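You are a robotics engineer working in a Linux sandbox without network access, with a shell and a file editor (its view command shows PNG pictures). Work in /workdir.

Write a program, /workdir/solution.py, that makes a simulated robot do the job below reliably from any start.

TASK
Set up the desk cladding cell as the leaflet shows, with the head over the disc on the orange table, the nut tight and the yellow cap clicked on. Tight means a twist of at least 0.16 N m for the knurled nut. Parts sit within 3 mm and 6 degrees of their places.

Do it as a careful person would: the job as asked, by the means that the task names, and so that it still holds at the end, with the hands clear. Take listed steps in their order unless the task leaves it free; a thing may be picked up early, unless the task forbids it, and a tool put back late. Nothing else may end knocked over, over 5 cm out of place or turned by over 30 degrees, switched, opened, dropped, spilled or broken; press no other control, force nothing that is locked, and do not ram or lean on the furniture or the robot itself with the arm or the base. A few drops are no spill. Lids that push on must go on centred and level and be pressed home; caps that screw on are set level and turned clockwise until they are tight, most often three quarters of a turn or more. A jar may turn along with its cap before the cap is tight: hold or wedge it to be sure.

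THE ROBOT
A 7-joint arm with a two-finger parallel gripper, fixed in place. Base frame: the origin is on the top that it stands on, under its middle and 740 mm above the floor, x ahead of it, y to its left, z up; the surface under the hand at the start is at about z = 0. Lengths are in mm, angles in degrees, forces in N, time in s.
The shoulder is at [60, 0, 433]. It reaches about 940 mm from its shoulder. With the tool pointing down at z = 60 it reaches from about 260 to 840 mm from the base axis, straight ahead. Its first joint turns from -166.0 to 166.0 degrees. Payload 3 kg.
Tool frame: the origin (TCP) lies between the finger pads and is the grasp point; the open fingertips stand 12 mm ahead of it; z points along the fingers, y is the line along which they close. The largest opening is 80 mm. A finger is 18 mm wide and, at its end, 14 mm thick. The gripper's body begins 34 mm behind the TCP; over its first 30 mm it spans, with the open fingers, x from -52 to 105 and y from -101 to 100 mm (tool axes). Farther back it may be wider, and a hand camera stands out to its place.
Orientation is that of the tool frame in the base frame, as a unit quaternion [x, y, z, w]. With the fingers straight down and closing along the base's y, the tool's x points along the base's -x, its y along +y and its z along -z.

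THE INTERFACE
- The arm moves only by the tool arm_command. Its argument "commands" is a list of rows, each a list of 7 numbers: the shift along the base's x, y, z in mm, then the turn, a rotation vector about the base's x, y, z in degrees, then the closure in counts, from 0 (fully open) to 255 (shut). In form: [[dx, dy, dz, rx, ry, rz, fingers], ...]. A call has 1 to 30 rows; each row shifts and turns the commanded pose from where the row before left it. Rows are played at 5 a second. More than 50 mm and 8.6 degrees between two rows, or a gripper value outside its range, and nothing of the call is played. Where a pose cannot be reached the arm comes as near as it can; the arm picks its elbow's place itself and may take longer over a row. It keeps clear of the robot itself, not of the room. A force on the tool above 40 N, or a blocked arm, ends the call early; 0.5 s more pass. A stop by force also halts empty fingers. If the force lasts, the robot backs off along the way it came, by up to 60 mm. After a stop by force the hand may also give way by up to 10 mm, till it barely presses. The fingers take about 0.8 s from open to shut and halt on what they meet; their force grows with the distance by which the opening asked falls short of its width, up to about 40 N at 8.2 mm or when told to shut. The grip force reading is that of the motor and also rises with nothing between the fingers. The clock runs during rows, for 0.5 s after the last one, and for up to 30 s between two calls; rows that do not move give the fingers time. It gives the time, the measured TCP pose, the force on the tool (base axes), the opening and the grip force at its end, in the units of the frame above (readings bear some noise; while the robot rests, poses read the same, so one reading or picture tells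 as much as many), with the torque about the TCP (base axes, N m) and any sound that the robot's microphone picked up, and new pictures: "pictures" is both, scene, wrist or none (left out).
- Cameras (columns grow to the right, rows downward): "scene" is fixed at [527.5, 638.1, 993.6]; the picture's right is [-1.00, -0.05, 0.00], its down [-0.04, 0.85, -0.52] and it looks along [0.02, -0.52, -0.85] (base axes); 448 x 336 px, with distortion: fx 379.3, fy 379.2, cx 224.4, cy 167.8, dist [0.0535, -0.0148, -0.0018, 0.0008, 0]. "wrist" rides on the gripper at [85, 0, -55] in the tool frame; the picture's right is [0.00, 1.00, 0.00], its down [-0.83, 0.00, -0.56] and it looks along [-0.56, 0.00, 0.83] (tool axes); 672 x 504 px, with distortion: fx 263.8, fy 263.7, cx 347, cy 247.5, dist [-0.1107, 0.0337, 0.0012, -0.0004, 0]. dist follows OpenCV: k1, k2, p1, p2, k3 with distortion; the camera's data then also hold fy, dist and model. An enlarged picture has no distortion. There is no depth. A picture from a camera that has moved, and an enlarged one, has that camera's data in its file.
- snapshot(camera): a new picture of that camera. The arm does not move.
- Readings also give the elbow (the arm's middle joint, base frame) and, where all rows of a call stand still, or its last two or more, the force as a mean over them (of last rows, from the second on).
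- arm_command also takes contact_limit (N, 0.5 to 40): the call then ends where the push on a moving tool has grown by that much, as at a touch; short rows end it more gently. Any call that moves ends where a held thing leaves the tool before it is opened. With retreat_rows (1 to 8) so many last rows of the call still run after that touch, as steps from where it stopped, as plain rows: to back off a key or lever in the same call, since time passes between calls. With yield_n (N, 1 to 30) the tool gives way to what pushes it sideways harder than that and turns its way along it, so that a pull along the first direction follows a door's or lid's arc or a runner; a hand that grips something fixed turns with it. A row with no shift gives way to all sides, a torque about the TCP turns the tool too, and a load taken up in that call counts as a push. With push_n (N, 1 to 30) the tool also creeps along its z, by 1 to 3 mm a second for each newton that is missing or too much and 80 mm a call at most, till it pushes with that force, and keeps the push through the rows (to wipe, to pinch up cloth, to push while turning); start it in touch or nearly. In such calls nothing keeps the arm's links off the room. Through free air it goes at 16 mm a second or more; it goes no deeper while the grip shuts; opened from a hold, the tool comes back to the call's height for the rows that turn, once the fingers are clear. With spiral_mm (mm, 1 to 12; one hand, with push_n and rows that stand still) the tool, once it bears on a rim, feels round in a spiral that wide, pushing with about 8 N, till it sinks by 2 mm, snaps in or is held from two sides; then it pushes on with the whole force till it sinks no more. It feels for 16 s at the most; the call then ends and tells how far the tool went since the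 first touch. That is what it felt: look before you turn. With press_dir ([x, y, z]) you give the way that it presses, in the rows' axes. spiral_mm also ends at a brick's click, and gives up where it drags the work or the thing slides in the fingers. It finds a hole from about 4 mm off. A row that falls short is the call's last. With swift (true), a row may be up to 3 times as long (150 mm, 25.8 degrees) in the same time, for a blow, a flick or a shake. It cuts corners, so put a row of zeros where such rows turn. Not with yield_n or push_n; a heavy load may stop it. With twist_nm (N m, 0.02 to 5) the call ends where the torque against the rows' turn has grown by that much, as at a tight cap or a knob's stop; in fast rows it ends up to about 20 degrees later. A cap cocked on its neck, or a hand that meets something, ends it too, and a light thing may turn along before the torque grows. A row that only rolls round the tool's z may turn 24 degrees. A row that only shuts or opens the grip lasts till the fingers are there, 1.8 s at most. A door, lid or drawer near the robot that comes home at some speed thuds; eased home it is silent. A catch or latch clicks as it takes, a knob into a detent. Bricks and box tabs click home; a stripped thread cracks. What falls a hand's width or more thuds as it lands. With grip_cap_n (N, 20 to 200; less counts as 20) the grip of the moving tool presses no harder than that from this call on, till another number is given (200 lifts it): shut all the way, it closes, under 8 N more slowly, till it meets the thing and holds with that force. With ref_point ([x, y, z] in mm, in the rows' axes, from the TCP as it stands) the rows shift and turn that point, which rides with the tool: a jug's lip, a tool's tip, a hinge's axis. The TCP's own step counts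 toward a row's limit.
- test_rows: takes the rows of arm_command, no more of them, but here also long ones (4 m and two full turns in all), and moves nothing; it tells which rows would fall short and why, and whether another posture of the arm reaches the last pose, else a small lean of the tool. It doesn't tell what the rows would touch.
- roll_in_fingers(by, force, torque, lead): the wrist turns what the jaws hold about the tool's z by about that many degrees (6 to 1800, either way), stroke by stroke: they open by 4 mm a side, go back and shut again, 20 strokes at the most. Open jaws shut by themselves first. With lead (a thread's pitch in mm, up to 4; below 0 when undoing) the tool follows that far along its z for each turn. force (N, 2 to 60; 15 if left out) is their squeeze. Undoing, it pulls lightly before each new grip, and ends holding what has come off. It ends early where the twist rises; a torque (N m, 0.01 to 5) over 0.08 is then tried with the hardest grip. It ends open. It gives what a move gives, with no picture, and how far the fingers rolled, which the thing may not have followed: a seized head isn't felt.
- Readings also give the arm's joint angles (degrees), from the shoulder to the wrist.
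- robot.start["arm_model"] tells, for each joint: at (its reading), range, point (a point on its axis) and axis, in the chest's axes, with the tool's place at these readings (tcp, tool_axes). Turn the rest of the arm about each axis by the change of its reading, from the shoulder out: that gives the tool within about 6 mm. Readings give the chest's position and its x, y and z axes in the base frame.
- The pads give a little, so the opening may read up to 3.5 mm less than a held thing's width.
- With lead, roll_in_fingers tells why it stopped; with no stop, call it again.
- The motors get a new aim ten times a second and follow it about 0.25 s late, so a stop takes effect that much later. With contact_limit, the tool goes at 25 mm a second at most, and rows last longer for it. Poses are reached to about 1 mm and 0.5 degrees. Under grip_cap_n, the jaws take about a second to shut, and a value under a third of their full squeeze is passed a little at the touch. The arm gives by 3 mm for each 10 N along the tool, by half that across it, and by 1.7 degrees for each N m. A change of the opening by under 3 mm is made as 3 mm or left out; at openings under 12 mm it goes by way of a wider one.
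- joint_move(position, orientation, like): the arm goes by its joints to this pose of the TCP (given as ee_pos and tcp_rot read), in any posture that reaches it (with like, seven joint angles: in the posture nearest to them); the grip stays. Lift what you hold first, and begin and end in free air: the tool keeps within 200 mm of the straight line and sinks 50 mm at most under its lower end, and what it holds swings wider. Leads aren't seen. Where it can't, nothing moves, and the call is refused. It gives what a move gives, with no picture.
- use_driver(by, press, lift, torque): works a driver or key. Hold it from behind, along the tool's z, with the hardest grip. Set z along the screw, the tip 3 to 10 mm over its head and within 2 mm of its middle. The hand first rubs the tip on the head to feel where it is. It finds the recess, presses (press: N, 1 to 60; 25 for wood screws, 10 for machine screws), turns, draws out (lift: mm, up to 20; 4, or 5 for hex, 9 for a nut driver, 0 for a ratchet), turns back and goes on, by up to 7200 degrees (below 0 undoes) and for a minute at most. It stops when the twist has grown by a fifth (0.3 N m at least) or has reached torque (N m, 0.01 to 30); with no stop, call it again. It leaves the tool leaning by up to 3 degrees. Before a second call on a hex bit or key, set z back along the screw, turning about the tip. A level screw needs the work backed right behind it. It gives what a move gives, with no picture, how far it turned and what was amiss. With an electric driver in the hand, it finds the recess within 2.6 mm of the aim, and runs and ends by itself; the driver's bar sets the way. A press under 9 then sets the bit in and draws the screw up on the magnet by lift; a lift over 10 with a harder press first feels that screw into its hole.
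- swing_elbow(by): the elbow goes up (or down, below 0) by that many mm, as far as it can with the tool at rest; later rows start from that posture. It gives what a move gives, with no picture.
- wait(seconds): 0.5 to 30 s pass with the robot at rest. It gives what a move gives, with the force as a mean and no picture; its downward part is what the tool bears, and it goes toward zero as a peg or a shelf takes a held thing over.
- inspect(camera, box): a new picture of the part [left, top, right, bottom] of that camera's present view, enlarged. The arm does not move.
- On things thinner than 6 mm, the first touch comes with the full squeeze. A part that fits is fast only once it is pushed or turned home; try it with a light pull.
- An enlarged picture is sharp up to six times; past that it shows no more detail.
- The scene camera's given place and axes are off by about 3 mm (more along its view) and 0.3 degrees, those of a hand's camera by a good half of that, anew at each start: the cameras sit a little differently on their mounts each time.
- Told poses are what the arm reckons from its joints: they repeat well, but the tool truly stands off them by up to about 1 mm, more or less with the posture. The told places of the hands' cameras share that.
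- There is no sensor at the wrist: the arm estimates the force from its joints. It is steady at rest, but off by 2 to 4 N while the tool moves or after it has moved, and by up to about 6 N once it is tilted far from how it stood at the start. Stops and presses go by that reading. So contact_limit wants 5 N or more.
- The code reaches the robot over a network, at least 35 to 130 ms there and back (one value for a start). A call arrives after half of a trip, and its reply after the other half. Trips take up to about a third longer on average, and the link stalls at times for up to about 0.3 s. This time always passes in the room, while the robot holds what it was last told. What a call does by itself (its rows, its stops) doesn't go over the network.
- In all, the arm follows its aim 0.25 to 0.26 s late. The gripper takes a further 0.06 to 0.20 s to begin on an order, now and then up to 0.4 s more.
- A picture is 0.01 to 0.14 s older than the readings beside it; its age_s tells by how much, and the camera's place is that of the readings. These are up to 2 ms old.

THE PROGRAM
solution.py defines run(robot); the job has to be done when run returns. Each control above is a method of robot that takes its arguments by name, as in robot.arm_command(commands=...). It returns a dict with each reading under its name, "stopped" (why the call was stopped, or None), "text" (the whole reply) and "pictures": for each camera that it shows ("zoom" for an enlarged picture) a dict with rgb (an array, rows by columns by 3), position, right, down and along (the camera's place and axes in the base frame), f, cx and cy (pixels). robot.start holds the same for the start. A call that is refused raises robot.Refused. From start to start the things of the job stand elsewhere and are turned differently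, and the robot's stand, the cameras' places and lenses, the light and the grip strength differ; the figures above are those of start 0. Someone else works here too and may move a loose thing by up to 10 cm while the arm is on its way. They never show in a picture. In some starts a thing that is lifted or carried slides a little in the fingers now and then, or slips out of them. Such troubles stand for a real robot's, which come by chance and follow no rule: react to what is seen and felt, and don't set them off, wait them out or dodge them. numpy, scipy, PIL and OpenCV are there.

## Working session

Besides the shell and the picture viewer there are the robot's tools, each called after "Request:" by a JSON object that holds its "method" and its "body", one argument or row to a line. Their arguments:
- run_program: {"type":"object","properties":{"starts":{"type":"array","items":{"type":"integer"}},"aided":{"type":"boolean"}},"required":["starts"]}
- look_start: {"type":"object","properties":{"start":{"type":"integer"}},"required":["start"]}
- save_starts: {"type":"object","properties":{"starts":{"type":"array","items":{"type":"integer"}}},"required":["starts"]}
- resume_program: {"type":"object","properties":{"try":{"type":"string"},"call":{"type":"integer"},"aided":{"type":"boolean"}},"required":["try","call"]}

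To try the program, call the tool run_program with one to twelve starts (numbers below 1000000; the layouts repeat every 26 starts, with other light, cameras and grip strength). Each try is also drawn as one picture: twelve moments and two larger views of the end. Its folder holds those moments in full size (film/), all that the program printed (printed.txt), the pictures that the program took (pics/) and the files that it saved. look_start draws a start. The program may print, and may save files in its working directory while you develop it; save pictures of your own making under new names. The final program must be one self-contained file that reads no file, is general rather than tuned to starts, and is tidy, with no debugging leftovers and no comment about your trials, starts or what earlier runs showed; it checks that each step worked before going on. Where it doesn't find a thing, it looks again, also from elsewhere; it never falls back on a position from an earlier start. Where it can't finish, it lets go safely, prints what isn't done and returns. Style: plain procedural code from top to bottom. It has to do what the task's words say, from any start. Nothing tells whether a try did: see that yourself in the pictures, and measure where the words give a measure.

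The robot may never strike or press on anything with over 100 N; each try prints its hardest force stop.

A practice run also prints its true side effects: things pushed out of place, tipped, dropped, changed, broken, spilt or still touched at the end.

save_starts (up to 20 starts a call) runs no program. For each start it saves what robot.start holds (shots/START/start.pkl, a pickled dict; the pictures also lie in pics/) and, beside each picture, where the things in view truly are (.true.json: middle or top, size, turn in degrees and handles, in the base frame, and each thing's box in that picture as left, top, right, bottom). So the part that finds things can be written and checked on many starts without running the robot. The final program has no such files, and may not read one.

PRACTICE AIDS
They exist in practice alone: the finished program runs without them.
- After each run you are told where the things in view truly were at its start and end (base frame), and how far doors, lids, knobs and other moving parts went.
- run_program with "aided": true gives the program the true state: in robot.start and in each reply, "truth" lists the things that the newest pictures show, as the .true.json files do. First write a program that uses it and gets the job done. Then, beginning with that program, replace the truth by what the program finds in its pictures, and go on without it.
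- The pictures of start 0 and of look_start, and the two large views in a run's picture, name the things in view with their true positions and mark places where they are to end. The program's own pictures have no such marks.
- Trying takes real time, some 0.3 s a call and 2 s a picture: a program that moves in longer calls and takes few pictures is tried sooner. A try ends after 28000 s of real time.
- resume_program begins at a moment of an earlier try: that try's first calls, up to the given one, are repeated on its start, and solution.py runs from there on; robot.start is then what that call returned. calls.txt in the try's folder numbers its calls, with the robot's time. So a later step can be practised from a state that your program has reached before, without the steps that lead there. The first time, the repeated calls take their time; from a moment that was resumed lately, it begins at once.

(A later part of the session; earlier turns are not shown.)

```bash
cd /workdir && cat src/70_handling.py src/80_job.py
```

```text
# ---------------------------------------------------------------- measuring close up

def outline(name, T):
    return apply(T, skin(SHAPES[name], 12))


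def mismatch(name, T, other):
    """How far apart a part's middle is in two poses, and by how much it is turned."""
    centre = middle(SHAPES[name])
    return np.linalg.norm(apply(T, centre) - apply(other, centre)), np.linalg.norm(rotation_between(alike(name, T, other), other))


def sits_on(name, seat):
    shift, tilt = mismatch(name, S.things[name], seat_pose(seat))
    log("seated", name, shift, tilt)  #DBG
    return shift < 3.3 and tilt < 5


def update(name, T):
    """Notes a thing's pose. What is fixed to it or sits on it goes along."""
    change, group = T @ np.linalg.inv(S.things[name]), list(FIXED) if name in FIXED else [name]
    for other, seat in S.seated.items():
        group += [other] * (seat.host in group)
    for other in group:
        S.things[other] = change @ S.things[other]


def levelled(T, centre):
    """The pose set upright by a turn about a point."""
    return pose(centre, swing(T[:3, 2], Z)) @ pose(-centre) @ T


def forget(name):
    S.things.pop(name, None)
    S.seated.pop(name, None)


def measure_host(seat, views):
    """Refines the pose of the thing that a seat is on."""
    lean = 0.3 if seat.host in FIXED else 1
    result = fit(seat.host, S.things[seat.host], views, [4, 4, 0.7, lean, lean, 2], 4)
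    log("host", seat.host, "share", result.share, "moved", (result.T @ seat.at)[:3, 3] - seat_pose(seat)[:3, 3], rotation_between(S.things[seat.host], result.T))  #DBG
    if result.share > 0.3:
        update(seat.host, levelled(result.T, apply(result.T @ seat.at, Z * seat.depth)))


def measure_held(view):
    """Refines how the held part sits in the fingers, where it may have slid and turned."""
    name, before, results = S.held, S.in_hand, []
    down = view.tool[2, :3] * [-1, 0, -1]
    for slide, lean in product((0, 5, 10), (0, 8, -8, 16, -16)):
        guess = view.tool @ about(PAD * Z, [*slide * down, 0, lean, 0]) @ before
        results.append(fit(name, guess, [view], [2, 0.3, 1.5, 0.3, 2, 0.3], 4, view.tool[:3, :3], 0.05))
        if results[0].share > 0.52:
            break
    result = max(results, key=lambda other: other.share + 0.05 * (other is results[0]))
    S.in_hand = np.linalg.inv(view.tool) @ result.T
    log("held", name, "share", result.share, len(results), "moved", apply(S.in_hand, middle(SHAPES[name])) - apply(before, middle(SHAPES[name])), rotation_between(before, S.in_hand))  #DBG
    view.in_front[name] = SHAPES[name], result.T
    if max(mismatch(name, S.in_hand, before)) > 4:
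        raise Trouble(f"the {name} has slid in the fingers")


def measure_part(name, views):
    """Adds a close view of a part and refines its pose; a part that is not there is forgotten."""
    before = S.things[name]
    views.append(close_up(outline(name, before), 12))
    result = fit(name, before, views, [5, 5, 1.5, 1.5, 1.5, 3], 5)
    log("part", name, "share", result.share, result.newest, "moved", apply(result.T, middle(SHAPES[name])) - apply(before, middle(SHAPES[name])), rotation_between(before, result.T))  #DBG
    if result.newest < 0.35:
        forget(name)
        raise Trouble(f"the {name} is not where it was")
    S.things[name] = result.T


# ---------------------------------------------------------------- taking and putting

def come_over(tool, joints):
    travel(tool, inverse(tool[None], joints[None])[0][0], height_map())


def feel_down(tool, force):
    """Goes slowly to a pose till something pushes back."""
    return play(steps_between(S.aim, tool, 1.5), contact_limit=force)


def take(move):
    name, planned = move.name, S.things[move.name]

    def tool(height):
        return lifted(S.things[name] @ move.source.stance @ move.hold, height)

    askew = 25 * abs(tool(0)[2, 1])
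    set_jaws(move.width + JAW_ROOM + askew)
    come_over(tool(70), move.source.joints)
    views = []
    for height in 30, 0:
        measure_part(name, views)
        if max(mismatch(name, S.things[name], planned)) > 5:
            raise Trouble(f"the {name} lies a little differently")
        play(steps_between(S.aim, tool(height), 25), contact_limit=9)
        if max(off_by(tool(height))) > 2.5:
            raise Trouble(f"something is in the way of the fingers at the {name}")
    set_jaws(0)
    log("grip", name, move.width, S.opening, S.force)  #DBG
    if not -4.5 < S.opening - move.width < 2 + askew or S.opening < 1.5:
        set_jaws(move.width + JAW_ROOM + askew)
        raise Trouble(f"the fingers did not get hold of the {name}")
    miss = np.linalg.inv(S.tool) @ tool(0)
    S.in_hand = nudge(np.append(miss[:3, 3], rotation_between(pose(), miss)) * [1, 0, 1, 0, 1, 0]) @ np.linalg.inv(move.hold)
    S.held, S.held_width, S.grasp = name, min(S.opening, move.width), move.grasp
    S.seated.pop(name, None)
    line(lifted(S.aim, move.source.seat.depth + 20), stride=12)


def let_go():
    S.things[S.held], S.held = S.tool @ S.in_hand, None
    set_jaws(S.held_width + JAW_ROOM + 1)
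    line(lifted(S.aim, 60), stride=15)


def line_up(end):
    """Measures the held part and its seat from two heights, and steers the part down to just over the seat's mouth."""
    def stand(height):
        return lifted(seat_pose(end.seat) @ end.stance, end.seat.depth + height)

    come_over(stand(50) @ np.linalg.inv(S.in_hand), end.joints)
    views, trim = [], np.zeros(3)
    for height in 12, 8:
        views.append(close_up(np.concatenate([outline(S.held, S.tool @ S.in_hand), outline(S.held, stand(0))]), 22))
        measure_held(views[-1])
        if end.seat.host:
            measure_host(end.seat, views)
        line(stand(height) @ np.linalg.inv(S.in_hand), stride=12, contact_limit=9)
    for before, height in (8, 5), (5, 2.5):
        trim += (stand(before) - S.tool @ S.in_hand)[:3, 3] * [0.8, 0.8, 0]
        line(pose(trim) @ stand(height) @ np.linalg.inv(S.in_hand))
    log("   steer", (stand(2.5) - S.tool @ S.in_hand)[:3, 3], trim)  #DBG
    return trim + (stand(2.5) - S.tool @ S.in_hand)[:3, 3] * [0.8, 0.8, 0]


def lower(end):
    """Lowers the held part into its seat, and feels for the hole if it catches on the rim."""
    trim = line_up(end)
    goal = lifted(seat_pose(end.seat) @ end.stance, end.drop + LAST_BIT.get(S.held, 0) * (end.seat is SEATS[S.held]))

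    def caught():
        log("short", (S.tool @ S.in_hand - goal)[:3, 3], S.force)  #DBG
        return end.seat.host and (S.tool @ S.in_hand - goal)[2, 3] > max(min(0.55 * end.seat.depth, 4.5), end.drop)

    feel_down(pose(trim - Z * (2 if end.drop == 0 else 0)) @ goal @ np.linalg.inv(S.in_hand), 7)
    if caught():
        play([np.zeros(6)] * 5, push_n=10, spiral_mm=3, press_dir=[0, 0, -1])
        if caught():
            raise Trouble(f"the {S.held} does not go in")
    check_arrival(S.tool, {"stopped": None})


def tighten_nut():
    """Turns the nut down till the twist has risen well past what makes it tight."""
    for _ in range(6):
        reply = note(S.robot.roll_in_fingers(by=1800, force=30, torque=0.3, lead=1.25))
        S.aim, S.closure = S.tool, closure_for(S.opening)
        if reply["stopped"]:
            break
    return "torque asked for" in str(reply["stopped"])


def click_cap():
    for force in 28, 34:
        if "snap" not in S.heard:
            feel_down(lifted(S.aim, -12), force)
    return "snap" in S.heard


def put(end):
    name, seat = S.held, end.seat
    S.heard = ""
    lower(end)
    fast = tighten_nut() if seat is SEATS["nut"] else click_cap() if seat is SEATS["cap"] else True
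    let_go()
    if seat.host:
        S.things[name] = alike(name, seat_pose(seat), S.things[name])
    measure_part(name, [])
    if not fast or seat.host and not sits_on(name, seat):
        raise Trouble(f"the {name} does not sit right")
    if seat.host:
        S.seated[name] = seat


def push(name):
    stroke = plan_push(name)
    if not stroke:
        raise Trouble(f"there is no way to take the {name}")
    start, end, joints, opening = stroke
    set_jaws(opening)
    come_over(lifted(start, 70), joints)
    before = S.things[name]
    measure_part(name, [])
    shift = pose((S.things[name] - before)[:3, 3] * [1, 1, 0])
    line(shift @ start, contact_limit=9)
    forget(name)
    line(shift @ end, contact_limit=12)
    line(pose(8 * unit((start - end)[:3, 3])) @ S.aim, lifted(S.aim, 70))


# ---------------------------------------------------------------- looking round

def look_for_cell():
    ground = height_map(floor=270)
    spots = [orange_spot(view) for view in S.cameras.values()] + [np.array([550, y, 0]) for y in (0, 300, -300)]
    for spot in spots:
        if spot is not None:
            look_down(spot, 480, ground)
            found = find_cell(make_view(S.robot.snapshot(camera="wrist")["pictures"]["wrist"]))
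            if found:
                return levelled(found.T, found.T[:3, 3])
    raise Trouble("the cell is nowhere to be seen")


def calibrate_camera():
    """Looks at the cell from four sides; that tells how the camera sits on the hand, and where the cell is."""
    ground, cell = height_map(), S.things["cell"]
    tools = np.array([pose([*cell[:2, 3], 300], turn(Z, yaw) @ DOWN) for yaw in range(0, 360, 15)])
    joints, effort = postures(tools, ground)
    first = np.argmin(effort + 3 * np.abs(joints[:, 6] + np.pi))
    travel(tools[first], joints[first], ground)
    views = []
    for quarter in range(4):
        if quarter:
            by_joints(S.aim @ pose(rotation=turn(Z, 90)), S.joints + np.eye(7)[6] * np.pi / 2)
        views.append(close_up(outline("cell", cell)))
    result = fit("cell", cell, views, [20, 20, 0.3, 0.3, 0.3, 5], 12, mount_doubt=2.5)
    log("calibration", result.share, result.mount_error, (S.mount @ nudge(result.mount_error))[:3, 3])  #DBG
    S.mount_error = result.mount_error
    update("cell", levelled(lifted(result.T, -result.T[2, 3]), result.T[:3, 3] * [1, 1, 0]))


def views_of_desk(shift=0):
    ground, views = height_map(floor=100), []
    for x, y in (80, -20), (80, 200), (80, 420), (-170, 420), (-170, 200), (-170, -20):
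        look_down(apply(S.things["cell"], [x + shift, y + shift, 0]), 480, ground)
        views.append(overview())
    return views


def find_parts(views, spot, spread, floors=FLOORS[:1]):
    """Checks the loose parts against the views, and searches round a spot for those that are not in their places."""
    for name in LOOSE:
        if name in S.things and name not in S.seated:
            result = fit(name, S.things[name], views, [3, 3, 0.5, 0.5, 0.5, 3], 4, slack=0.7)
            log("check", name, result.share, result.surplus)  #DBG
            if result.share < 0.35 and result.surplus < -10:
                forget(name)
    for floor, name in product(floors, ("arm", "body", "nozzle", "cap", "nut", "lens", "disc", "block", "collar")):
        found = name not in S.things and search(name, views, spot, spread, *floor)
        if found:
            log("found", name, floor, apply(found.T, middle(SHAPES[name])), round(angle(found.T[:3, 2], Z)), found.share)  #DBG
            S.things[name] = found.T


def survey():
    cell = look_for_cell()
    S.things.update({name: cell for name in FIXED}, leaflet=cell @ pose([170, 320, 0], turn(Y, 27)))
    for name, seat in zip(["guard"] + PANELS, IN_RACK):
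        S.things[name], S.seated[name] = seat_pose(seat), seat
    calibrate_camera()
    views = views_of_desk()
    del S.things["leaflet"]
    S.things["leaflet"] = find_leaflet(views)
    find_parts(views, apply(S.things["cell"], [-20, 190, 0]), 432)
    dump("things", S.things)  #DBG


def look_at_seat(name, seat):
    """Looks whether a lost part has ended in a seat or on its rim."""
    if seat.host not in S.things or any(other is seat for other in S.seated.values()):
        return
    place = seat_pose(seat)
    look_down(place[:3, 3], max(place[2, 3] + 250, 380), height_map())
    views = [close_up(outline(name, place), 30)]
    results = [fit(name, lifted(place, height), views, [4, 4, 2, 2, 2, 2], 4) for height in range(0, seat.depth + 3, 6)]
    best = max(results, key=lambda result: result.share)
    log("at seat", name, seat.host, [round(r.share, 2) for r in results])  #DBG
    if best.share > 0.5 and (name in SHEETS or colour_fits(name, best.T, views)):
        S.things[name] = best.T
        if sits_on(name, seat) and name not in LAST_BIT:
            S.seated[name] = seat


def look_again(name):
    """Finds a part anew: first round where the hand is, then all over the desk."""
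    spot = S.tool[:3, 3] * [1, 1, 0]
    for seat in [SEATS[name]] + (IN_RACK if name in SHEETS else [IN_TUBE] * (name == "nozzle")):
        near = seat.host in S.things and np.linalg.norm((seat_pose(seat)[:3, 3] - spot)[:2]) < 90
        if near and name not in S.things:
            look_at_seat(name, seat)
    if name not in S.things:
        look_down(spot, 430, height_map(floor=100))
        find_parts([overview()], spot, 200)
    for shift in 0, 60:
        if name not in S.things:
            find_parts(views_of_desk(shift), apply(S.things["cell"], [-20, 190, 0]), 432, FLOORS)
    if name not in S.things:
        raise Trouble(f"the {name} is nowhere to be seen")


# ---------------------------------------------------------------- the job

def back_off():
    """After a mishap: notes whether the hand is empty, and takes it up."""
    if S.held and S.opening < max(1.5, S.held_width - 12):
        forget(S.held)
        S.held = None
    play(steps_between(S.tool, lifted(S.tool, np.clip(330 - S.tool[2, 3], 0, 80)), 15))
    if S.held:
        S.held_width = min(S.held_width, S.opening)


def set_aside(name):
    bring(name, stopovers(name, height_map([name]))[0], False)


def make_way(name, seat):
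    """Takes away a neighbour that keeps the hand from a part, or else pushes the part into the open."""
    for other in LOOSE:
        near = other in S.things and np.linalg.norm((S.things[other] - S.things[name])[:3, 3]) < 170
        if near and other != name and other not in S.seated and plan(name, seat, without=[other]):
            return set_aside(other)
    push(name)


def bring(name, seat, may_clear=True):
    """Brings a part to a seat, by way of stopovers if need be, and tries again after mishaps."""
    doubts = np.zeros(len(grasps(name)[0]))
    for _ in range(12):
        if name not in S.things:
            look_again(name)
        if S.seated.get(name) is seat:
            return
        move = plan(name, seat, doubts)
        if S.held and not move:
            break
        try:
            if not move:
                make_way(name, seat) if may_clear else push(name)
                continue
            if not S.held:
                take(move)
            put(move.target)
            if move.target.seat is seat:
                return
        except Trouble as trouble:
            print("Trying again:", trouble)
            log("TROUBLE", trouble)  #DBG
            back_off()
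            if move and name in S.things:
                doubts[move.grasp] += 2.5
    raise Trouble(f"the {name} could not be put in its place")


def withdraw():
    """Sets down what is still held, and takes the hand up, clear of everything."""
    if S.held:
        with suppress(Trouble):
            set_aside(S.held)
    with suppress(Trouble):
        if S.held:
            feel_down(lifted(S.aim, -S.aim[2, 3]), 7)
            let_go()
    with suppress(Trouble):
        look_down(S.things.get("cell", S.tool)[:3, 3], 480, height_map())


def run(robot):
    begin(robot)
    try:
        survey()
        for name in LOOSE + PANELS[:2]:
            if name == "arm":
                for other in filter(hemmed_in_later, LOOSE[4:]):
                    set_aside(other)
            bring(name, SEATS[name])
        bring("guard", IN_RACK[1])
        for name in "panel 3", "guard":
            bring(name, SEATS[name])
    except Trouble as trouble:
        print("Gave up:", trouble)
    withdraw()
    left = [name for name in SEATS if S.seated.get(name) is not SEATS[name]]
    print("Not done: " + ", ".join(left) if left else "The cell is set up.")
```

```bash
cd /workdir && ls runs/012_start0 | head -20; ls runs/012_start0/film; ls start0/pics; cat lg.py st.py fake.py flt.py ed.py build.py vw.py
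```

```text
calls.txt
film
film.png
log.txt
pics
printed.txt
solution.py
things.pkl
view001.pkl
view002.pkl
view003.pkl
view004.pkl
view005.pkl
view006.pkl
view007.pkl
view008.pkl
view009.pkl
view010.pkl
view011.pkl
view012.pkl
00_0s.png
01_25s.png
02_58s.png
03_81s.png
04_105s.png
05_132s.png
06_158s.png
07_199s.png
08_389s.png
09_482s.png
10_596s.png
11_727s.png
000_scene.json
000_scene.png
000_wrist.json
000_wrist.png
import sys,re,glob,signal
signal.signal(signal.SIGPIPE,signal.SIG_DFL)
# usage: lg.py RUN[/] [pattern] [-v] [t0:t1]
args=[a for a in sys.argv[1:] if a!='-v' and not re.fullmatch(r'\d+:\d+',a)]
span=[tuple(map(int,a.split(':'))) for a in sys.argv[1:] if re.fullmatch(r'\d+:\d+',a)] or [(0,1e9)]
run=args[0]; pat=args[1] if len(args)>1 else '.'
for f in sorted(glob.glob(f'/workdir/runs/{run}/log.txt') or glob.glob(f'/workdir/runs/{run}*/log.txt')):
    print('==',f.split('/')[-2])
    for l in open(f):
        l=re.sub(r'\s+',' ',l.strip()); l=re.sub(r'^\[(\d+)s \d+r\]',r'\1',l).replace('[ ','[').replace(' ]',']')
        m=re.match(r'\d+',l)
        if not m or not span[0][0]<=int(m[0])<=span[0][1] or 'view offset' in l: continue
        l=l.replace('the force on the tool changed by as much as was asked','TOUCH').split('; the commanded')[0].replace(', ',' ')
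        if re.match(r'\d+ \. ',l):
            m=re.search(r' q \[.*?\] ?(.*)',l)
            if '-v' not in sys.argv:
                if not m[1] or 'TOUCH' in m[1] and 'heard' not in m[1]: continue
                l=l.split(' F ')[0]+' '+m[1]
        elif re.match(r'\d+ (cand|truth|travel|view|steer|cell)',l) and '-v' not in sys.argv and pat=='.': continue
        if re.search(pat,l): print(l[:200])
import sys,re,glob,numpy as np
# summary of in-hand moves and catches
for f in sorted(glob.glob(f'/workdir/runs/{sys.argv[1]}*/log.txt')):
    out=[]; n=0; sh={}
    for l in open(f):
        m=re.search(r'^\[(\d+)s.*held (.*) share (\S+) (\d+) moved \[(.*?)\] \[(.*?)\]',l)
        if m:
            d=np.array(m[5].split(),float); r=np.array(m[6].split(),float); n+=1; name=m[2]
            if np.abs(d).max()>1.0 or np.abs(r).max()>1.2 or float(m[3])<0.52: out.append(f'{m[1]} {name} s{m[3]} n{m[4]} d({d[0]:.1f},{d[2]:.1f}) r{r[1]:.1f}')
        m=re.search(r'^\[(\d+)s.*\] short \[(.*?)\]',l)
        if m and float(m[2].split()[2])>3.2: out.append(f'{m[1]} CAUGHT {name} {m[2].split()[2]}')
    print(f.split('/')[-2],n,'; '.join(out)[:900])
from off import *
import sol
class Refused(Exception): pass
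class Fake:
    Refused=Refused
    def __init__(s,start): s.start=start; s.q=np.radians(start['joint angles']); s.T=pose(start['ee_pos'],Rotation.from_quat(start['tcp_rot']).as_matrix()); s.op=80; s.t=0; s.worst=(99,)
    def reply(s,**k): return dict(ee_pos=s.T[:3,3].round(2).tolist(),tcp_rot=Rotation.from_matrix(s.T[:3,:3]).as_quat().tolist(),force=[0,0,0],opening=s.op,grip_force=0,time=s.t,text='',stopped=k.pop('stopped',None),**{'joint angles':np.degrees(s.q).tolist()},**k)
    def arm_command(s,commands,**k):
        for r in commands:
            T=about(s.T[:3,3],np.array(r[:6]))@s.T
            lo,hi=S.low,S.high; S.low,S.high=lo-.05,hi+.05
            q,ok=inverse(T[None],s.q[None]); S.low,S.high=lo,hi
            if not ok[0]: print('   short row at',s.T[:3,3],np.degrees(s.q).round()); break
            s.T,s.q=T,q[0]; s.op=max(80.2*(1-r[6]/255),s.width if r[6]==255 else 0)
            if k.get('contact_limit')==28: return s.reply(heard='snap',stopped='x')
        return s.reply()
    def joint_move(s,position,orientation,like):
        T=pose(position,Rotation.from_quat(orientation).as_matrix()); q,ok=inverse(T[None],np.radians(like)[None])
        if not ok[0]: raise Refused('no')
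        s.T,s.q=T,q[0]; return s.reply()
    def roll_in_fingers(s,**k): s.op=41; return s.reply(stopped='torque asked for')
sol.dbg_reply=lambda r:0
sol.close_up=lambda *a:0; sol.measure_held=sol.measure_host=sol.measure_part=lambda *a:0
_take,_push=sol.take,sol.push
def take(m): S.robot.width=m.width; _take(m)
def push(n):
    T=S.things[n]; p=plan_push(n); S.robot.width=0; _push(n); S.things[n]=pose((p[1][:3,3]-p[0][:3,3])*.9)@T
sol.take,sol.push=take,push
def survey():
    S.things=pickle.load(open(f'tmp/things{S.n}.pkl','rb'))
    for k,s in zip(['guard']+PANELS,IN_RACK): S.seated[k]=s
sol.survey=survey
def la(n): raise Trouble('missing '+n)
sol.look_again=la
if __name__=='__main__':
  for n in map(int,sys.argv[1:]):
    print('== start',n); S.n=n; t=time.time()
    run(Fake(pickle.load(open(f'shots/{n}/start.pkl','rb')))); print('time',round(time.time()-t))
import sys,re
for l in sys.stdin:
    l=re.sub(r'^\[.*?r\] ','',l.rstrip()); m=re.search(r'cost (\S+)',l)
    if m and float(m[1])<3.5 and 'stopover' not in l or re.match(r'\s*(travel|grip|steer|short \[|seated|TROUBLE|The cell|climbing)',l): continue
    print(re.sub(r'\s+',' ',l.replace('plan ','').replace(' final','').replace(' drop 0.0','')))
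def sub(f,a,b,n=1):
    f='/workdir/src/'+f; t=open(f).read(); assert t.count(a)>=1,(f,a); open(f,'w').write(t.replace(a,b) if n==0 else t.replace(a,b,n))
def cut(f,a,b,new):
    f='/workdir/src/'+f; t=open(f).read(); i=t.index(a); j=t.index(b,i) if b else len(t); open(f,'w').write(t[:i]+new+t[j:])
import sys,glob,re
final='final' in sys.argv
extra=[a for a in sys.argv[1:] if a.endswith('.py')]
fs=sorted(f for f in glob.glob('/workdir/src/[1-9]*.py'))
if not final: fs.insert(1,'/workdir/src/05_debug.py')
t=''.join(open(f).read() for f in fs+extra)
if final: t=''.join(l for l in t.splitlines(True) if '#DBG' not in l)
open('/workdir/solution.py','w').write(t.rstrip()+'\n')
if not final and not extra: open('/workdir/sol.py','w').write(t)
from off import *
# usage: vw.py run out scale n1 n2 ... : draws the model over saved views
def load_view(run,k):
    d=pickle.load(open(f'runs/{run}/view{k:03d}.pkl','rb')); v=d['view']; v['rgb']=cv2.imdecode(v['rgb'],1); v=unslim(v)
    S.things=d['things']; S.held=d['held']; S.in_hand=d['in_hand']; S.opening=d['opening']; S.mount_error=d['mount_error']; S.seated={k:Seat(*s) for k,s in d['seated'].items()}
    S.seated={k:next((o for o in list(SEATS.values())+IN_RACK+[IN_TUBE] if o.host==s.host and np.allclose(o.at,s.at)),s) for k,s in S.seated.items()}
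    S.tool=getattr(v,'tool',None)
    if S.held: v.in_front[S.held]=SHAPES[S.held],v.tool@S.in_hand; S.things[S.held]=v.tool@S.in_hand
    return v
if __name__=='__main__':
    run=sys.argv[1]; run_begin(run); ims=[]
    for k in sys.argv[2:]:
        v=load_view(run,int(k)); ims.append(draw(v,S.things if '+' not in k else {}))
    ims+=[ims[0]*0]*(len(ims)%2)
    cv2.imwrite('tmp/m.png',np.vstack([np.hstack(ims[i:i+2]) for i in range(0,len(ims),2)])); print(ims[0].shape)
```

View /workdir/start0/pics/000_scene.png

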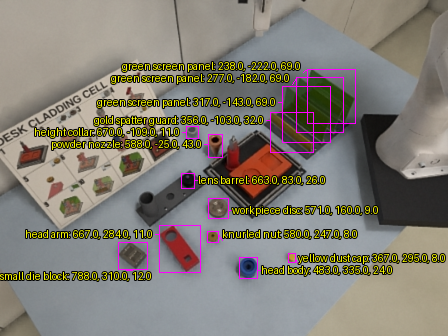

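View /workdir/runs/012_start0/film.png

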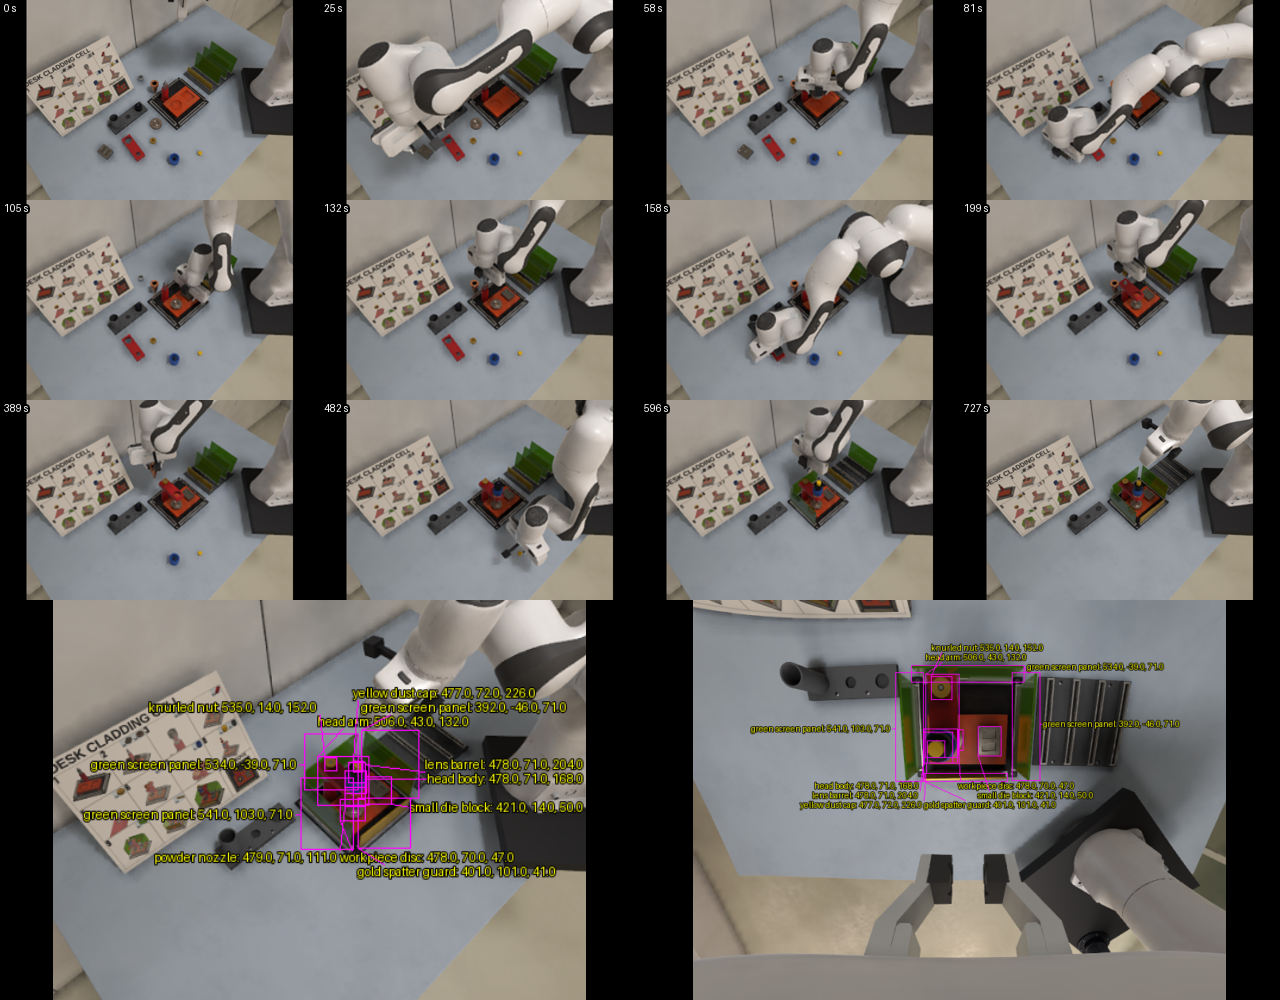

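```bash
cd /workdir && python3 lg.py 012_start0 . -v 660:730 | cut -c1-170; cat runs/012_start0/printed.txt | tail -20
```

```text
== 012_start0
660 . [393.4 -45.9 184.6] F [0.7 -0.2 -1.8] op 3.8 40.4 q [-19 4 8 156 17 37 19]
660 posture off [-6. -0. 6. 0. -1. -0. 0.]
660 view 76
660 held panel 3 share 0.71 1 moved [-0.02 -0.06 0.39] [-0.05 -0.39 -0.03]
660 host plate share 0.57 moved [-0.66 -1.39 0.29] [-0.16 -0.04 0.07]
662 . [393.2 -47.1 146.8] F [0.6 -0.2 -1.1] op 3.8 40.2 q [-12 12 2 154 21 32 15]
662 view 77
662 held panel 3 share 0.67 1 moved [-0.08 -0.03 0.3] [-0.04 -0.22 0.01]
662 host plate share 0.58 moved [0.24 0.18 -0.09] [-0.2 -0.13 0.01]
664 . [393.2 -47.3 143.7] F [0.6 -0.7 -0.9] op 3.8 40.1 q [-12 13 2 154 21 32 14]
664 . [393.2 -48.4 140.4] F [1.1 0.0 -0.7] op 3.8 39.6 q [-12 14 2 154 22 31 14]
665 . [394.1 -47.0 138.1] F [1.1 -0.1 -1.4] op 3.8 40.3 q [-12 14 2 154 22 31 14]
665 steer [-0.86 -0.66 -0.15] [0.06 0.31 0.]
669 . [393.4 -47.5 119.3] F [0.6 0.9 -1.5] op 3.8 40.1 q [-13 18 3 153 23 28 12] stopped in row 14: TOUCH
669 short [0.16 0.16 -0.15] [0.6 0.9 -1.5]
670 . [393.4 -47.4 119.1] F [0.4 1.0 -0.3] op 15.7 0.0 q [-13 18 3 153 23 28 12]
672 . [393.1 -47.4 179.5] F [0.0 0.8 -1.3] op 15.7 0.0 q [-12 6 1 155 19 37 17]
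672 view 78
672 part panel 3 share 0.69 0.72 moved [-0.02 0.04 -0.16] [0.08 0.12 -0.05]
672 seated panel 3 0.16 0.16
672 plan guard to plate final cost 2.78 0.46 0.56 grip [30. 0. 48.] leans [0 0] askew [0 0] drop 0.0
681 . [393.2 -47.4 179.3] F [0.3 0.6 -1.1] op 15.7 0.0 q [-12 6 1 155 19 38 17]
681 travel 1 0 to [337.54 -165.23 127.38] q [-42. 15. 1. 164. -39. 1. 43.]
682 . [392.7 -47.0 224.3] F [-0.1 0.0 -0.5] op 15.7 0.2 q [-12 -3 0 156 16 45 20]
684 . [337.8 -165.2 127.8] F [0.0 -0.7 0.3] op 15.7 0.0 q [-42 15 2 164 -39 1 43]
684 view 79
684 part guard share 0.71 0.73 moved [0.66 1. -0.46] [0.14 0.05 -0.21]
687 . [337.9 -164.6 86.5] F [0.6 -0.1 0.5] op 15.7 0.1 q [-28 26 -12 160 -41 -8 47]
687 view 80
687 part guard share 0.73 0.76 moved [0.66 -0.47 -0.63] [0.16 -0.07 0.05]
689 . [338.5 -164.8 55.4] F [0.4 0.0 0.0] op 15.7 0.0 q [-23 34 -15 158 -38 -13 47]
691 . [338.6 -164.8 56.0] F [1.5 0.9 -0.2] op 3.6 40.4 q [-23 34 -15 158 -38 -13 47]
691 grip guard 4 3.6 [1.5 0.9 -0.2]
692 . [338.7 -165.1 92.8] F [0.7 1.0 -1.1] op 3.6 39.8 q [-29 24 -11 161 -41 -6 46]
692 truth gold spatter guard [317.0 -143.0 69.0] yaw -45.0 tilt 0
692 climbing
692 travel 2 6 to [376.06 75.96 125.23] q [-4. 16. 6. 163. -47. 2. -176.]
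694 . [338.3 -164.6 137.6] F [0.7 -1.2 -1.3] op 3.6 40.2 q [-49 12 9 165 -36 3 40]
694 truth gold spatter guard [316.0 -143.0 114.0] yaw -45.0 tilt 0
695 . [362.5 -179.8 175.1] F [-0.6 0.2 -1.0] op 3.6 40.0 q [-48 5 14 162 -30 16 44]
695 truth gold spatter guard [341.0 -159.0 151.0] yaw -49.0 tilt 7
695 posture off [6. -0. -6. 0. 2. -0. -1.]
699 . [428.8 -44.1 266.1] F [-1.4 -0.7 -1.7] op 3.6 40.1 q [-22 -9 21 155 -22 43 -75]
699 truth gold spatter guard [426.0 -80.0 253.0] yaw 92.0 tilt 20
702 . [373.3 140.2 374.7] F [0.1 -0.8 -1.3] op 3.6 40.4 q [11 -23 22 149 -12 70 -196]
702 truth gold spatter guard [390.0 152.0 342.0] yaw -130.0 tilt 26
704 . [358.8 137.7 316.4] F [0.4 0.5 -1.2] op 3.6 40.4 q [19 -22 12 158 -9 56 -192]
704 truth gold spatter guard [377.0 153.0 286.0] yaw -134.0 tilt 17
705 . [341.1 118.3 275.0] F [-0.7 0.2 -1.8] op 3.6 40.5 q [14 -25 20 170 -21 39 -184]
705 truth gold spatter guard [363.0 134.0 247.0] yaw -130.0 tilt 21
706 . [345.2 94.8 235.9] F [-0.7 -0.1 -1.5] op 3.6 40.4 q [6 -15 20 168 -20 37 -190]
706 truth gold spatter guard [364.0 110.0 205.0] yaw -130.0 tilt 19
707 . [350.4 93.3 192.1] F [0.3 -0.3 -0.8] op 3.6 40.1 q [2 -5 17 169 -25 22 -187]
707 truth gold spatter guard [370.0 111.0 164.0] yaw -131.0 tilt 11
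707 posture off [7. 0. -7. -0. -2. 0. 2.]
708 . [351.8 103.4 169.3] F [-0.3 -0.2 -0.9] op 3.6 40.5 q [2 3 17 165 -26 24 -183]
708 truth gold spatter guard [370.0 120.0 139.0] yaw -134.0 tilt 13
708 posture off [6. -0. -6. 0. 0. -0. -0.]
709 . [376.5 75.9 125.3] F [-0.2 0.3 -0.8] op 3.6 39.7 q [-5 16 7 162 -47 2 -177]
709 truth gold spatter guard [398.0 98.0 101.0] yaw -135.0 tilt 0
709 view 81
709 held guard share 0.61 1 moved [-0.13 -0.07 -0.33] [-0.03 0.09 0.18]
709 host plate share 0.47 moved [1.63 2.09 0.45] [0.1 -0.01 -0.31]
712 . [378.0 77.7 87.3] F [0.3 1.0 -0.6] op 3.6 40.5 q [12 26 -10 158 -55 -5 -167]
712 truth gold spatter guard [399.0 99.0 63.0] yaw -135.0 tilt 0
712 view 82
712 held guard share 0.7 1 moved [-0.15 -0.09 0.28] [-0.04 -0.24 -0.19]
712 host plate share 0.52 moved [-0.09 -0.12 0.19] [0.16 -0.1 0.09]
713 . [377.8 77.8 83.5] F [-0.2 0.4 -1.1] op 3.6 40.4 q [15 27 -12 157 -56 -7 -166]
713 truth gold spatter guard [399.0 99.0 59.0] yaw -135.0 tilt 0
714 . [377.9 78.0 80.6] F [-0.5 -0.1 -0.7] op 3.6 40.0 q [16 28 -13 157 -56 -8 -166]
714 truth gold spatter guard [400.0 99.0 56.0] yaw -135.0 tilt 0
715 . [377.1 77.7 77.9] F [0.3 0.4 -1.0] op 3.6 39.8 q [17 29 -14 157 -55 -8 -166]
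715 truth gold spatter guard [399.0 99.0 54.0] yaw -135.0 tilt 0
715 steer [0.59 0.33 0.35] [-0.23 0.18 0.]
718 . [377.5 78.0 62.4] F [0.9 0.1 0.1] op 3.6 39.6 q [22 34 -19 155 -54 -14 -165] stopped in row 14: TOUCH
718 truth gold spatter guard [400.0 100.0 41.0] yaw -135.0 tilt 5
718 short [0.12 0.48 3.] [0.9 0.1 0.1]
720 . [377.7 78.1 62.5] F [1.1 -0.4 0.4] op 15.7 0.0 q [21 33 -18 155 -54 -12 -165]
721 . [376.8 78.5 122.5] F [-0.4 0.1 0.1] op 15.7 0.0 q [-4 17 5 162 -51 2 -173]
721 view 83
721 part guard share 0.85 0.88 moved [1.81 1.81 -0.47] [0.32 -0.03 0.13]
721 seated guard 2.6 0.35
721 climbing
721 travel 2 0 to [419.67 75.99 404.69] q [16. -35. 1. 158. -18. 50. -107.]
723 . [371.7 64.0 150.2] F [0.2 -0.5 0.4] op 15.7 0.1 q [-8 9 8 166 -49 4 -175]
724 . [370.2 81.8 178.3] F [-0.1 -0.8 -0.5] op 15.7 0.0 q [-8 0 20 167 -27 15 -180]
724 posture off [-6. -0. 6. 0. -1. 0. 1.]
727 . [419.7 76.2 404.6] F [0.2 0.6 -0.2] op 15.7 0.2 q [16 -35 1 158 -18 50 -107]
The cell is set up.
```

```bash
cd /workdir && cat off.py && python3 vw.py 012_start0 81 82 +82 83
```

```text
import glob, json, pickle, time, sys
import sol
from sol import *
NAMES={'workpiece disc':'disc','small die block':'block','height collar':'collar','head arm':'arm','knurled nut':'nut','powder nozzle':'nozzle','head body':'body','lens barrel':'lens','yellow dust cap':'cap','gold spatter guard':'guard','leaflet':'leaflet'}
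DBG.file=sys.stdout; DBG.save=False
def unslim(d):
    v=SimpleNamespace(**d); v.soft=cv2.GaussianBlur(v.rgb.astype(np.float32)+20,(0,0),0.8); v.level=np.percentile(v.soft.mean(2),75); v.mask=None; return v
def truth(n):
    out={}
    for cam in 'scene','wrist':
        j=json.load(open(f'shots/{n}/pics/000_{cam}.true.json'))
        for t in (j['things'] if isinstance(j,dict) else j):
            if t['name'] in NAMES: out[NAMES[t['name']]]=t
    return out
def load(n):
    d=pickle.load(open(sorted(glob.glob(f'runs/00[678]_start{n}/data.pkl'))[-1],'rb'))
    start=pickle.load(open(f'shots/{n}/start.pkl','rb'))
    q=DBG.quiet; DBG.quiet=True; begin(SimpleNamespace(start=start)); DBG.quiet=q
    return SimpleNamespace(C=d['C'],first=unslim(d['first']),calib=[unslim(v) for v in d['calib']],survey=[unslim(v) for v in d['survey']],truth=truth(n))
def draw(view,items,scale=1):
    im=cv2.resize(view.rgb[...,::-1].copy(),None,fx=scale,fy=scale,interpolation=cv2.INTER_CUBIC)
    for name,T in items.items():
        if name=='stand': continue
        P,_=edges_in_view(view,name,T)
        for u,v in np.round((project(view,apply(T,P))+.5)*scale-.5).astype(int): im[v,u]=(0,255,0); im[min(v+1,im.shape[0]-1),u]=(255,0,255)
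    return im
STARTS=[0,1,2,3,4,5,7,8,9,10,12,15,17]
def prep(n):
    d=load(n); S.things['cell']=d.C
    r=fit('cell',d.C,d.calib,[20,20,.3,.3,.3,5],12,mount_doubt=2.5); C=r.T; S.mount_error=r.mount_error
    C=pose([*C[:2,3],0],turn(Z,np.degrees(np.arctan2(C[1,0],C[0,0]))))
    for k in 'cell','plate','rack','holder': S.things[k]=C
    for k,T in zip(['guard']+PANELS,RACK_SLOTS): S.things[k]=C@T
    for v in d.survey+[d.first]: v.T=v.told@nudge(S.mount_error)
    d.C=C; return d
def true_pose(name,t):
    R=turn(Z,t['yaw'])@turn(X,t['tilt'])
    return pose(np.array(t['centre'])-R@middle(SHAPES[name]),R)

def run_view(run,k,opening=80):
    f=glob.glob(f'runs/{run}/pics/{k:03d}_*.json')[0]; j=json.load(open(f)); j['rgb']=cv2.imread(f[:-4]+'png')[...,::-1]
    S.opening=opening; return make_view(j,'scene' not in f)
def run_begin(run):
    n=int(run.split('start')[1]); start=pickle.load(open(f'shots/{n}/start.pkl','rb'))
    q=DBG.quiet; DBG.quiet=True; begin(SimpleNamespace(start=start)); DBG.quiet=q
    S.things=pickle.load(open(f'runs/{run}/things.pkl','rb'))
(506, 672, 3)
```

View /workdir/tmp/m.png

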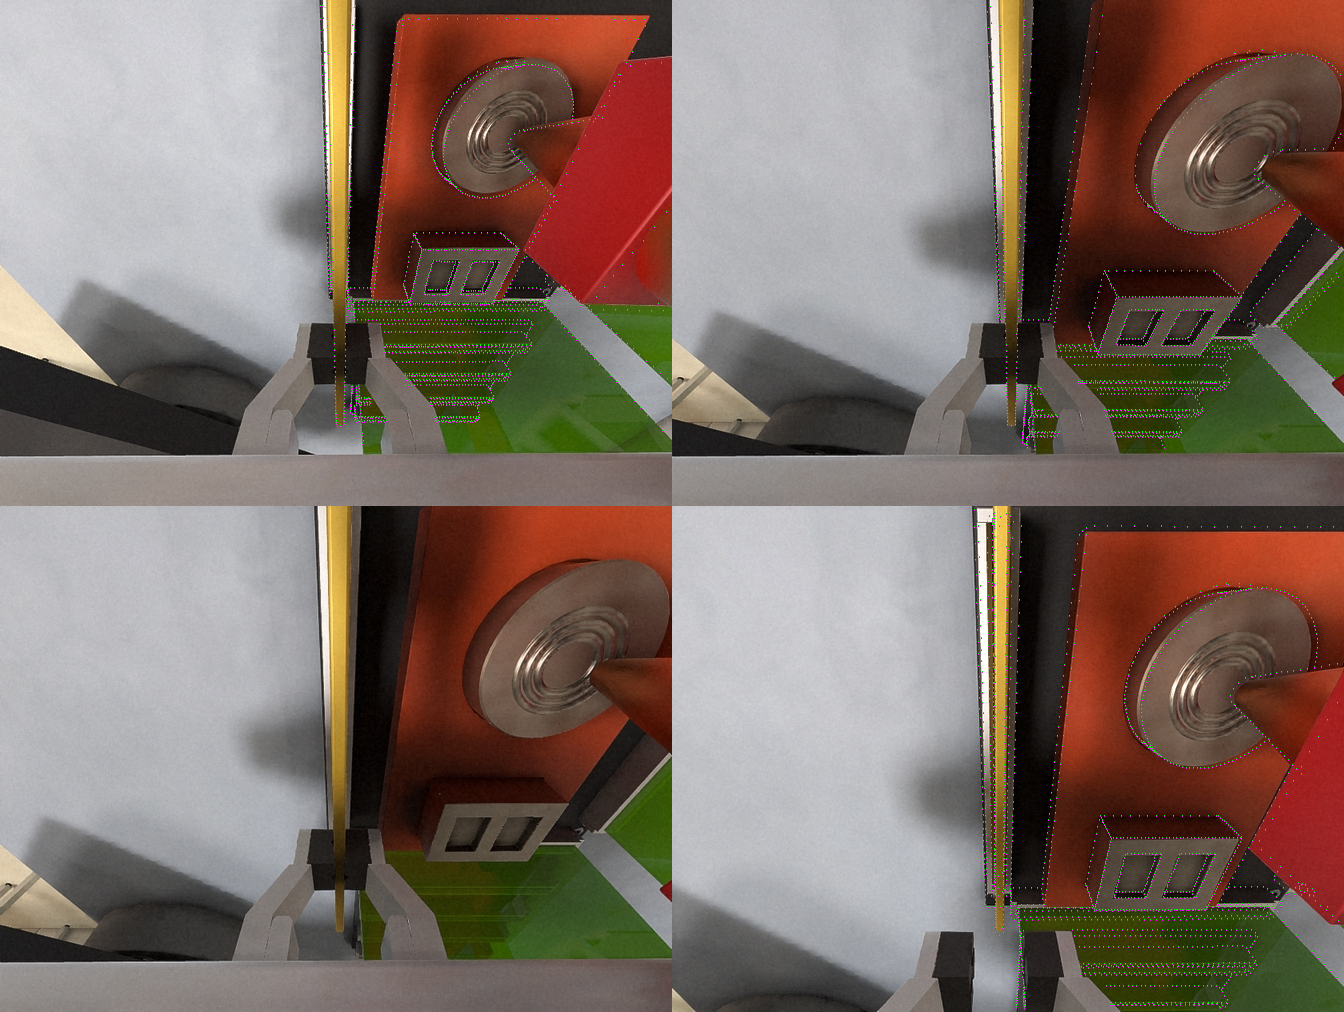

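```bash
cd /workdir && python3 lg.py 012_start5 'panel|view |short|TROUBLE|host plate' | tail -42 | cut -c1-190
```

```text
694 host plate share 0.66 moved [0.37 -0.05 0.25] [-0.04 -0.1 -0.03]
696 view 77
696 held panel 1 share 0.7 1 moved [-0.03 -0.05 0.1] [-0.05 0.53 -0.06]
696 host plate share 0.66 moved [-0.31 -0.17 -0.02] [-0.05 -0.01 0.02]
701 short [0.37 0.33 9.34] [-0.5 1.5 0.7]
718 short [2.92 1.79 9.45] [-2.4 -0.1 5.9]
718 TROUBLE the panel 1 does not go in
720 plan panel 1 to plate final cost 10.7 0.0 7.74 grip [57.13 0.17 122.82] leans [9 9] askew [0 0] drop 0.0
731 view 78
731 held panel 1 share 0.6 1 moved [-0.12 0.03 0.46] [0.03 0.39 0.03]
731 host plate share 0.62 moved [0.3 -0.06 -0.72] [-0.1 -0.22 -0.]
734 view 79
734 held panel 1 share 0.75 1 moved [-0.05 -0.02 0.02] [-0.02 0.4 -0.02]
734 host plate share 0.63 moved [-0.22 -0.06 -0.08] [-0.08 -0.15 0.01]
739 short [-0.89 0.71 9.4] [1.3 0.2 2.2]
756 short [1.61 0.05 8.] [3. 0.4 5.9]
756 TROUBLE the panel 1 does not go in
758 plan panel 1 to rack stopover cost 11.1 0.0 0.53 grip [56.19 0.17 124.1] leans [8 8] askew [0 0] drop 0.0
779 view 80
779 held panel 1 share 0.72 1 moved [-0.08 0.07 0.43] [0.06 0.22 0.09]
782 view 81
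782 held panel 1 share 0.78 1 moved [0.01 -0.02 0.01] [-0.02 0.35 -0.02]
787 short [-1. 0.08 8.73] [0.4 0.9 -0.5]
795 short [-6.58 0.56 1.24] [0.2 0.1 0.4]
798 view 82
798 part panel 1 share 0.22 0.24 moved [-0.1 -0.26 0.01] [-0.03 0.05 -0.89]
798 TROUBLE the panel 1 is not where it was
801 view 83
801 at seat panel 1 rack [np.float64(0.46) np.float64(0.48) np.float64(0.49) np.float64(0.48)]
803 view 84
805 view 85
807 view 86
809 view 87
811 view 88
814 view 89
816 view 90
819 view 91
822 view 92
827 view 93
829 view 94
831 view 95
832 view 96
```

```bash
cd /workdir && python3 lg.py 012_start5 . -v 670:720 | cut -c1-170; python3 vw.py 012_start5 76 +77 79 82
```

```text
== 012_start5
681 . [367.7 357.3 143.5] F [-0.5 -2.0 7.1] op 3.6 40.2 q [43 23 5 137 11 26 39] the tool went since the first touch: [-2.0 1.2 -1.1]
681 short [0.24 1.73 10.45] [-0.5 -2. 7.1]
681 TROUBLE the panel 1 does not go in
683 . [367.0 357.4 219.5] F [0.9 -0.2 -2.6] op 3.6 40.1 q [43 12 5 138 10 37 39]
683 plan panel 1 to plate final cost 8.23 0.0 5.27 grip [58.15 0.2 121.36] leans [10 10] askew [0 0] drop 0.0
683 travel 0 0 to [368.83 355.67 198.41] q [45. 15. 3. 138. 11. 34. 38.]
694 . [368.8 356.1 198.4] F [-0.1 0.5 -1.7] op 3.6 39.3 q [42 15 5 138 10 34 39]
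694 view 76
694 held panel 1 share 0.56 1 moved [-0.15 0.06 0.44] [0.05 0.37 0.04]
694 host plate share 0.66 moved [0.37 -0.05 0.25] [-0.04 -0.1 -0.03]
696 . [368.7 355.5 161.3] F [0.0 0.6 -0.8] op 3.6 40.2 q [42 20 5 138 10 29 38]
696 view 77
696 held panel 1 share 0.7 1 moved [-0.03 -0.05 0.1] [-0.05 0.53 -0.06]
696 host plate share 0.66 moved [-0.31 -0.17 -0.02] [-0.05 -0.01 0.02]
697 . [367.9 355.1 158.4] F [0.3 1.3 -0.4] op 3.6 39.8 q [43 20 5 138 10 28 39]
698 . [368.1 355.9 155.0] F [0.3 1.4 -0.5] op 3.6 40.3 q [43 21 5 138 10 28 39]
698 . [367.9 356.4 152.6] F [0.2 1.1 -0.6] op 3.6 39.7 q [43 22 5 138 10 28 39]
698 steer [0.23 -0.39 -0.14] [0.41 0.89 0.]
701 . [368.5 356.6 143.3] F [-0.5 1.5 0.7] op 3.6 40.4 q [43 23 5 137 10 26 39] stopped in row 8: TOUCH
701 short [0.37 0.33 9.34] [-0.5 1.5 0.7]
718 . [371.3 357.4 143.3] F [-2.4 -0.1 5.9] op 3.6 40.0 q [42 23 6 137 10 26 38] the tool went since the first touch: [2.9 0.3 -0.1]
718 short [2.92 1.79 9.45] [-2.4 -0.1 5.9]
718 TROUBLE the panel 1 does not go in
720 . [371.2 356.9 220.4] F [1.2 0.8 -3.7] op 3.6 40.3 q [42 12 6 138 9 36 40]
720 plan panel 1 to plate final cost 10.7 0.0 7.74 grip [57.13 0.17 122.82] leans [9 9] askew [0 0] drop 0.0
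720 travel 0 0 to [367.79 355.43 200.12] q [45. 14. 3. 139. 10. 33. 39.]
(506, 672, 3)
```

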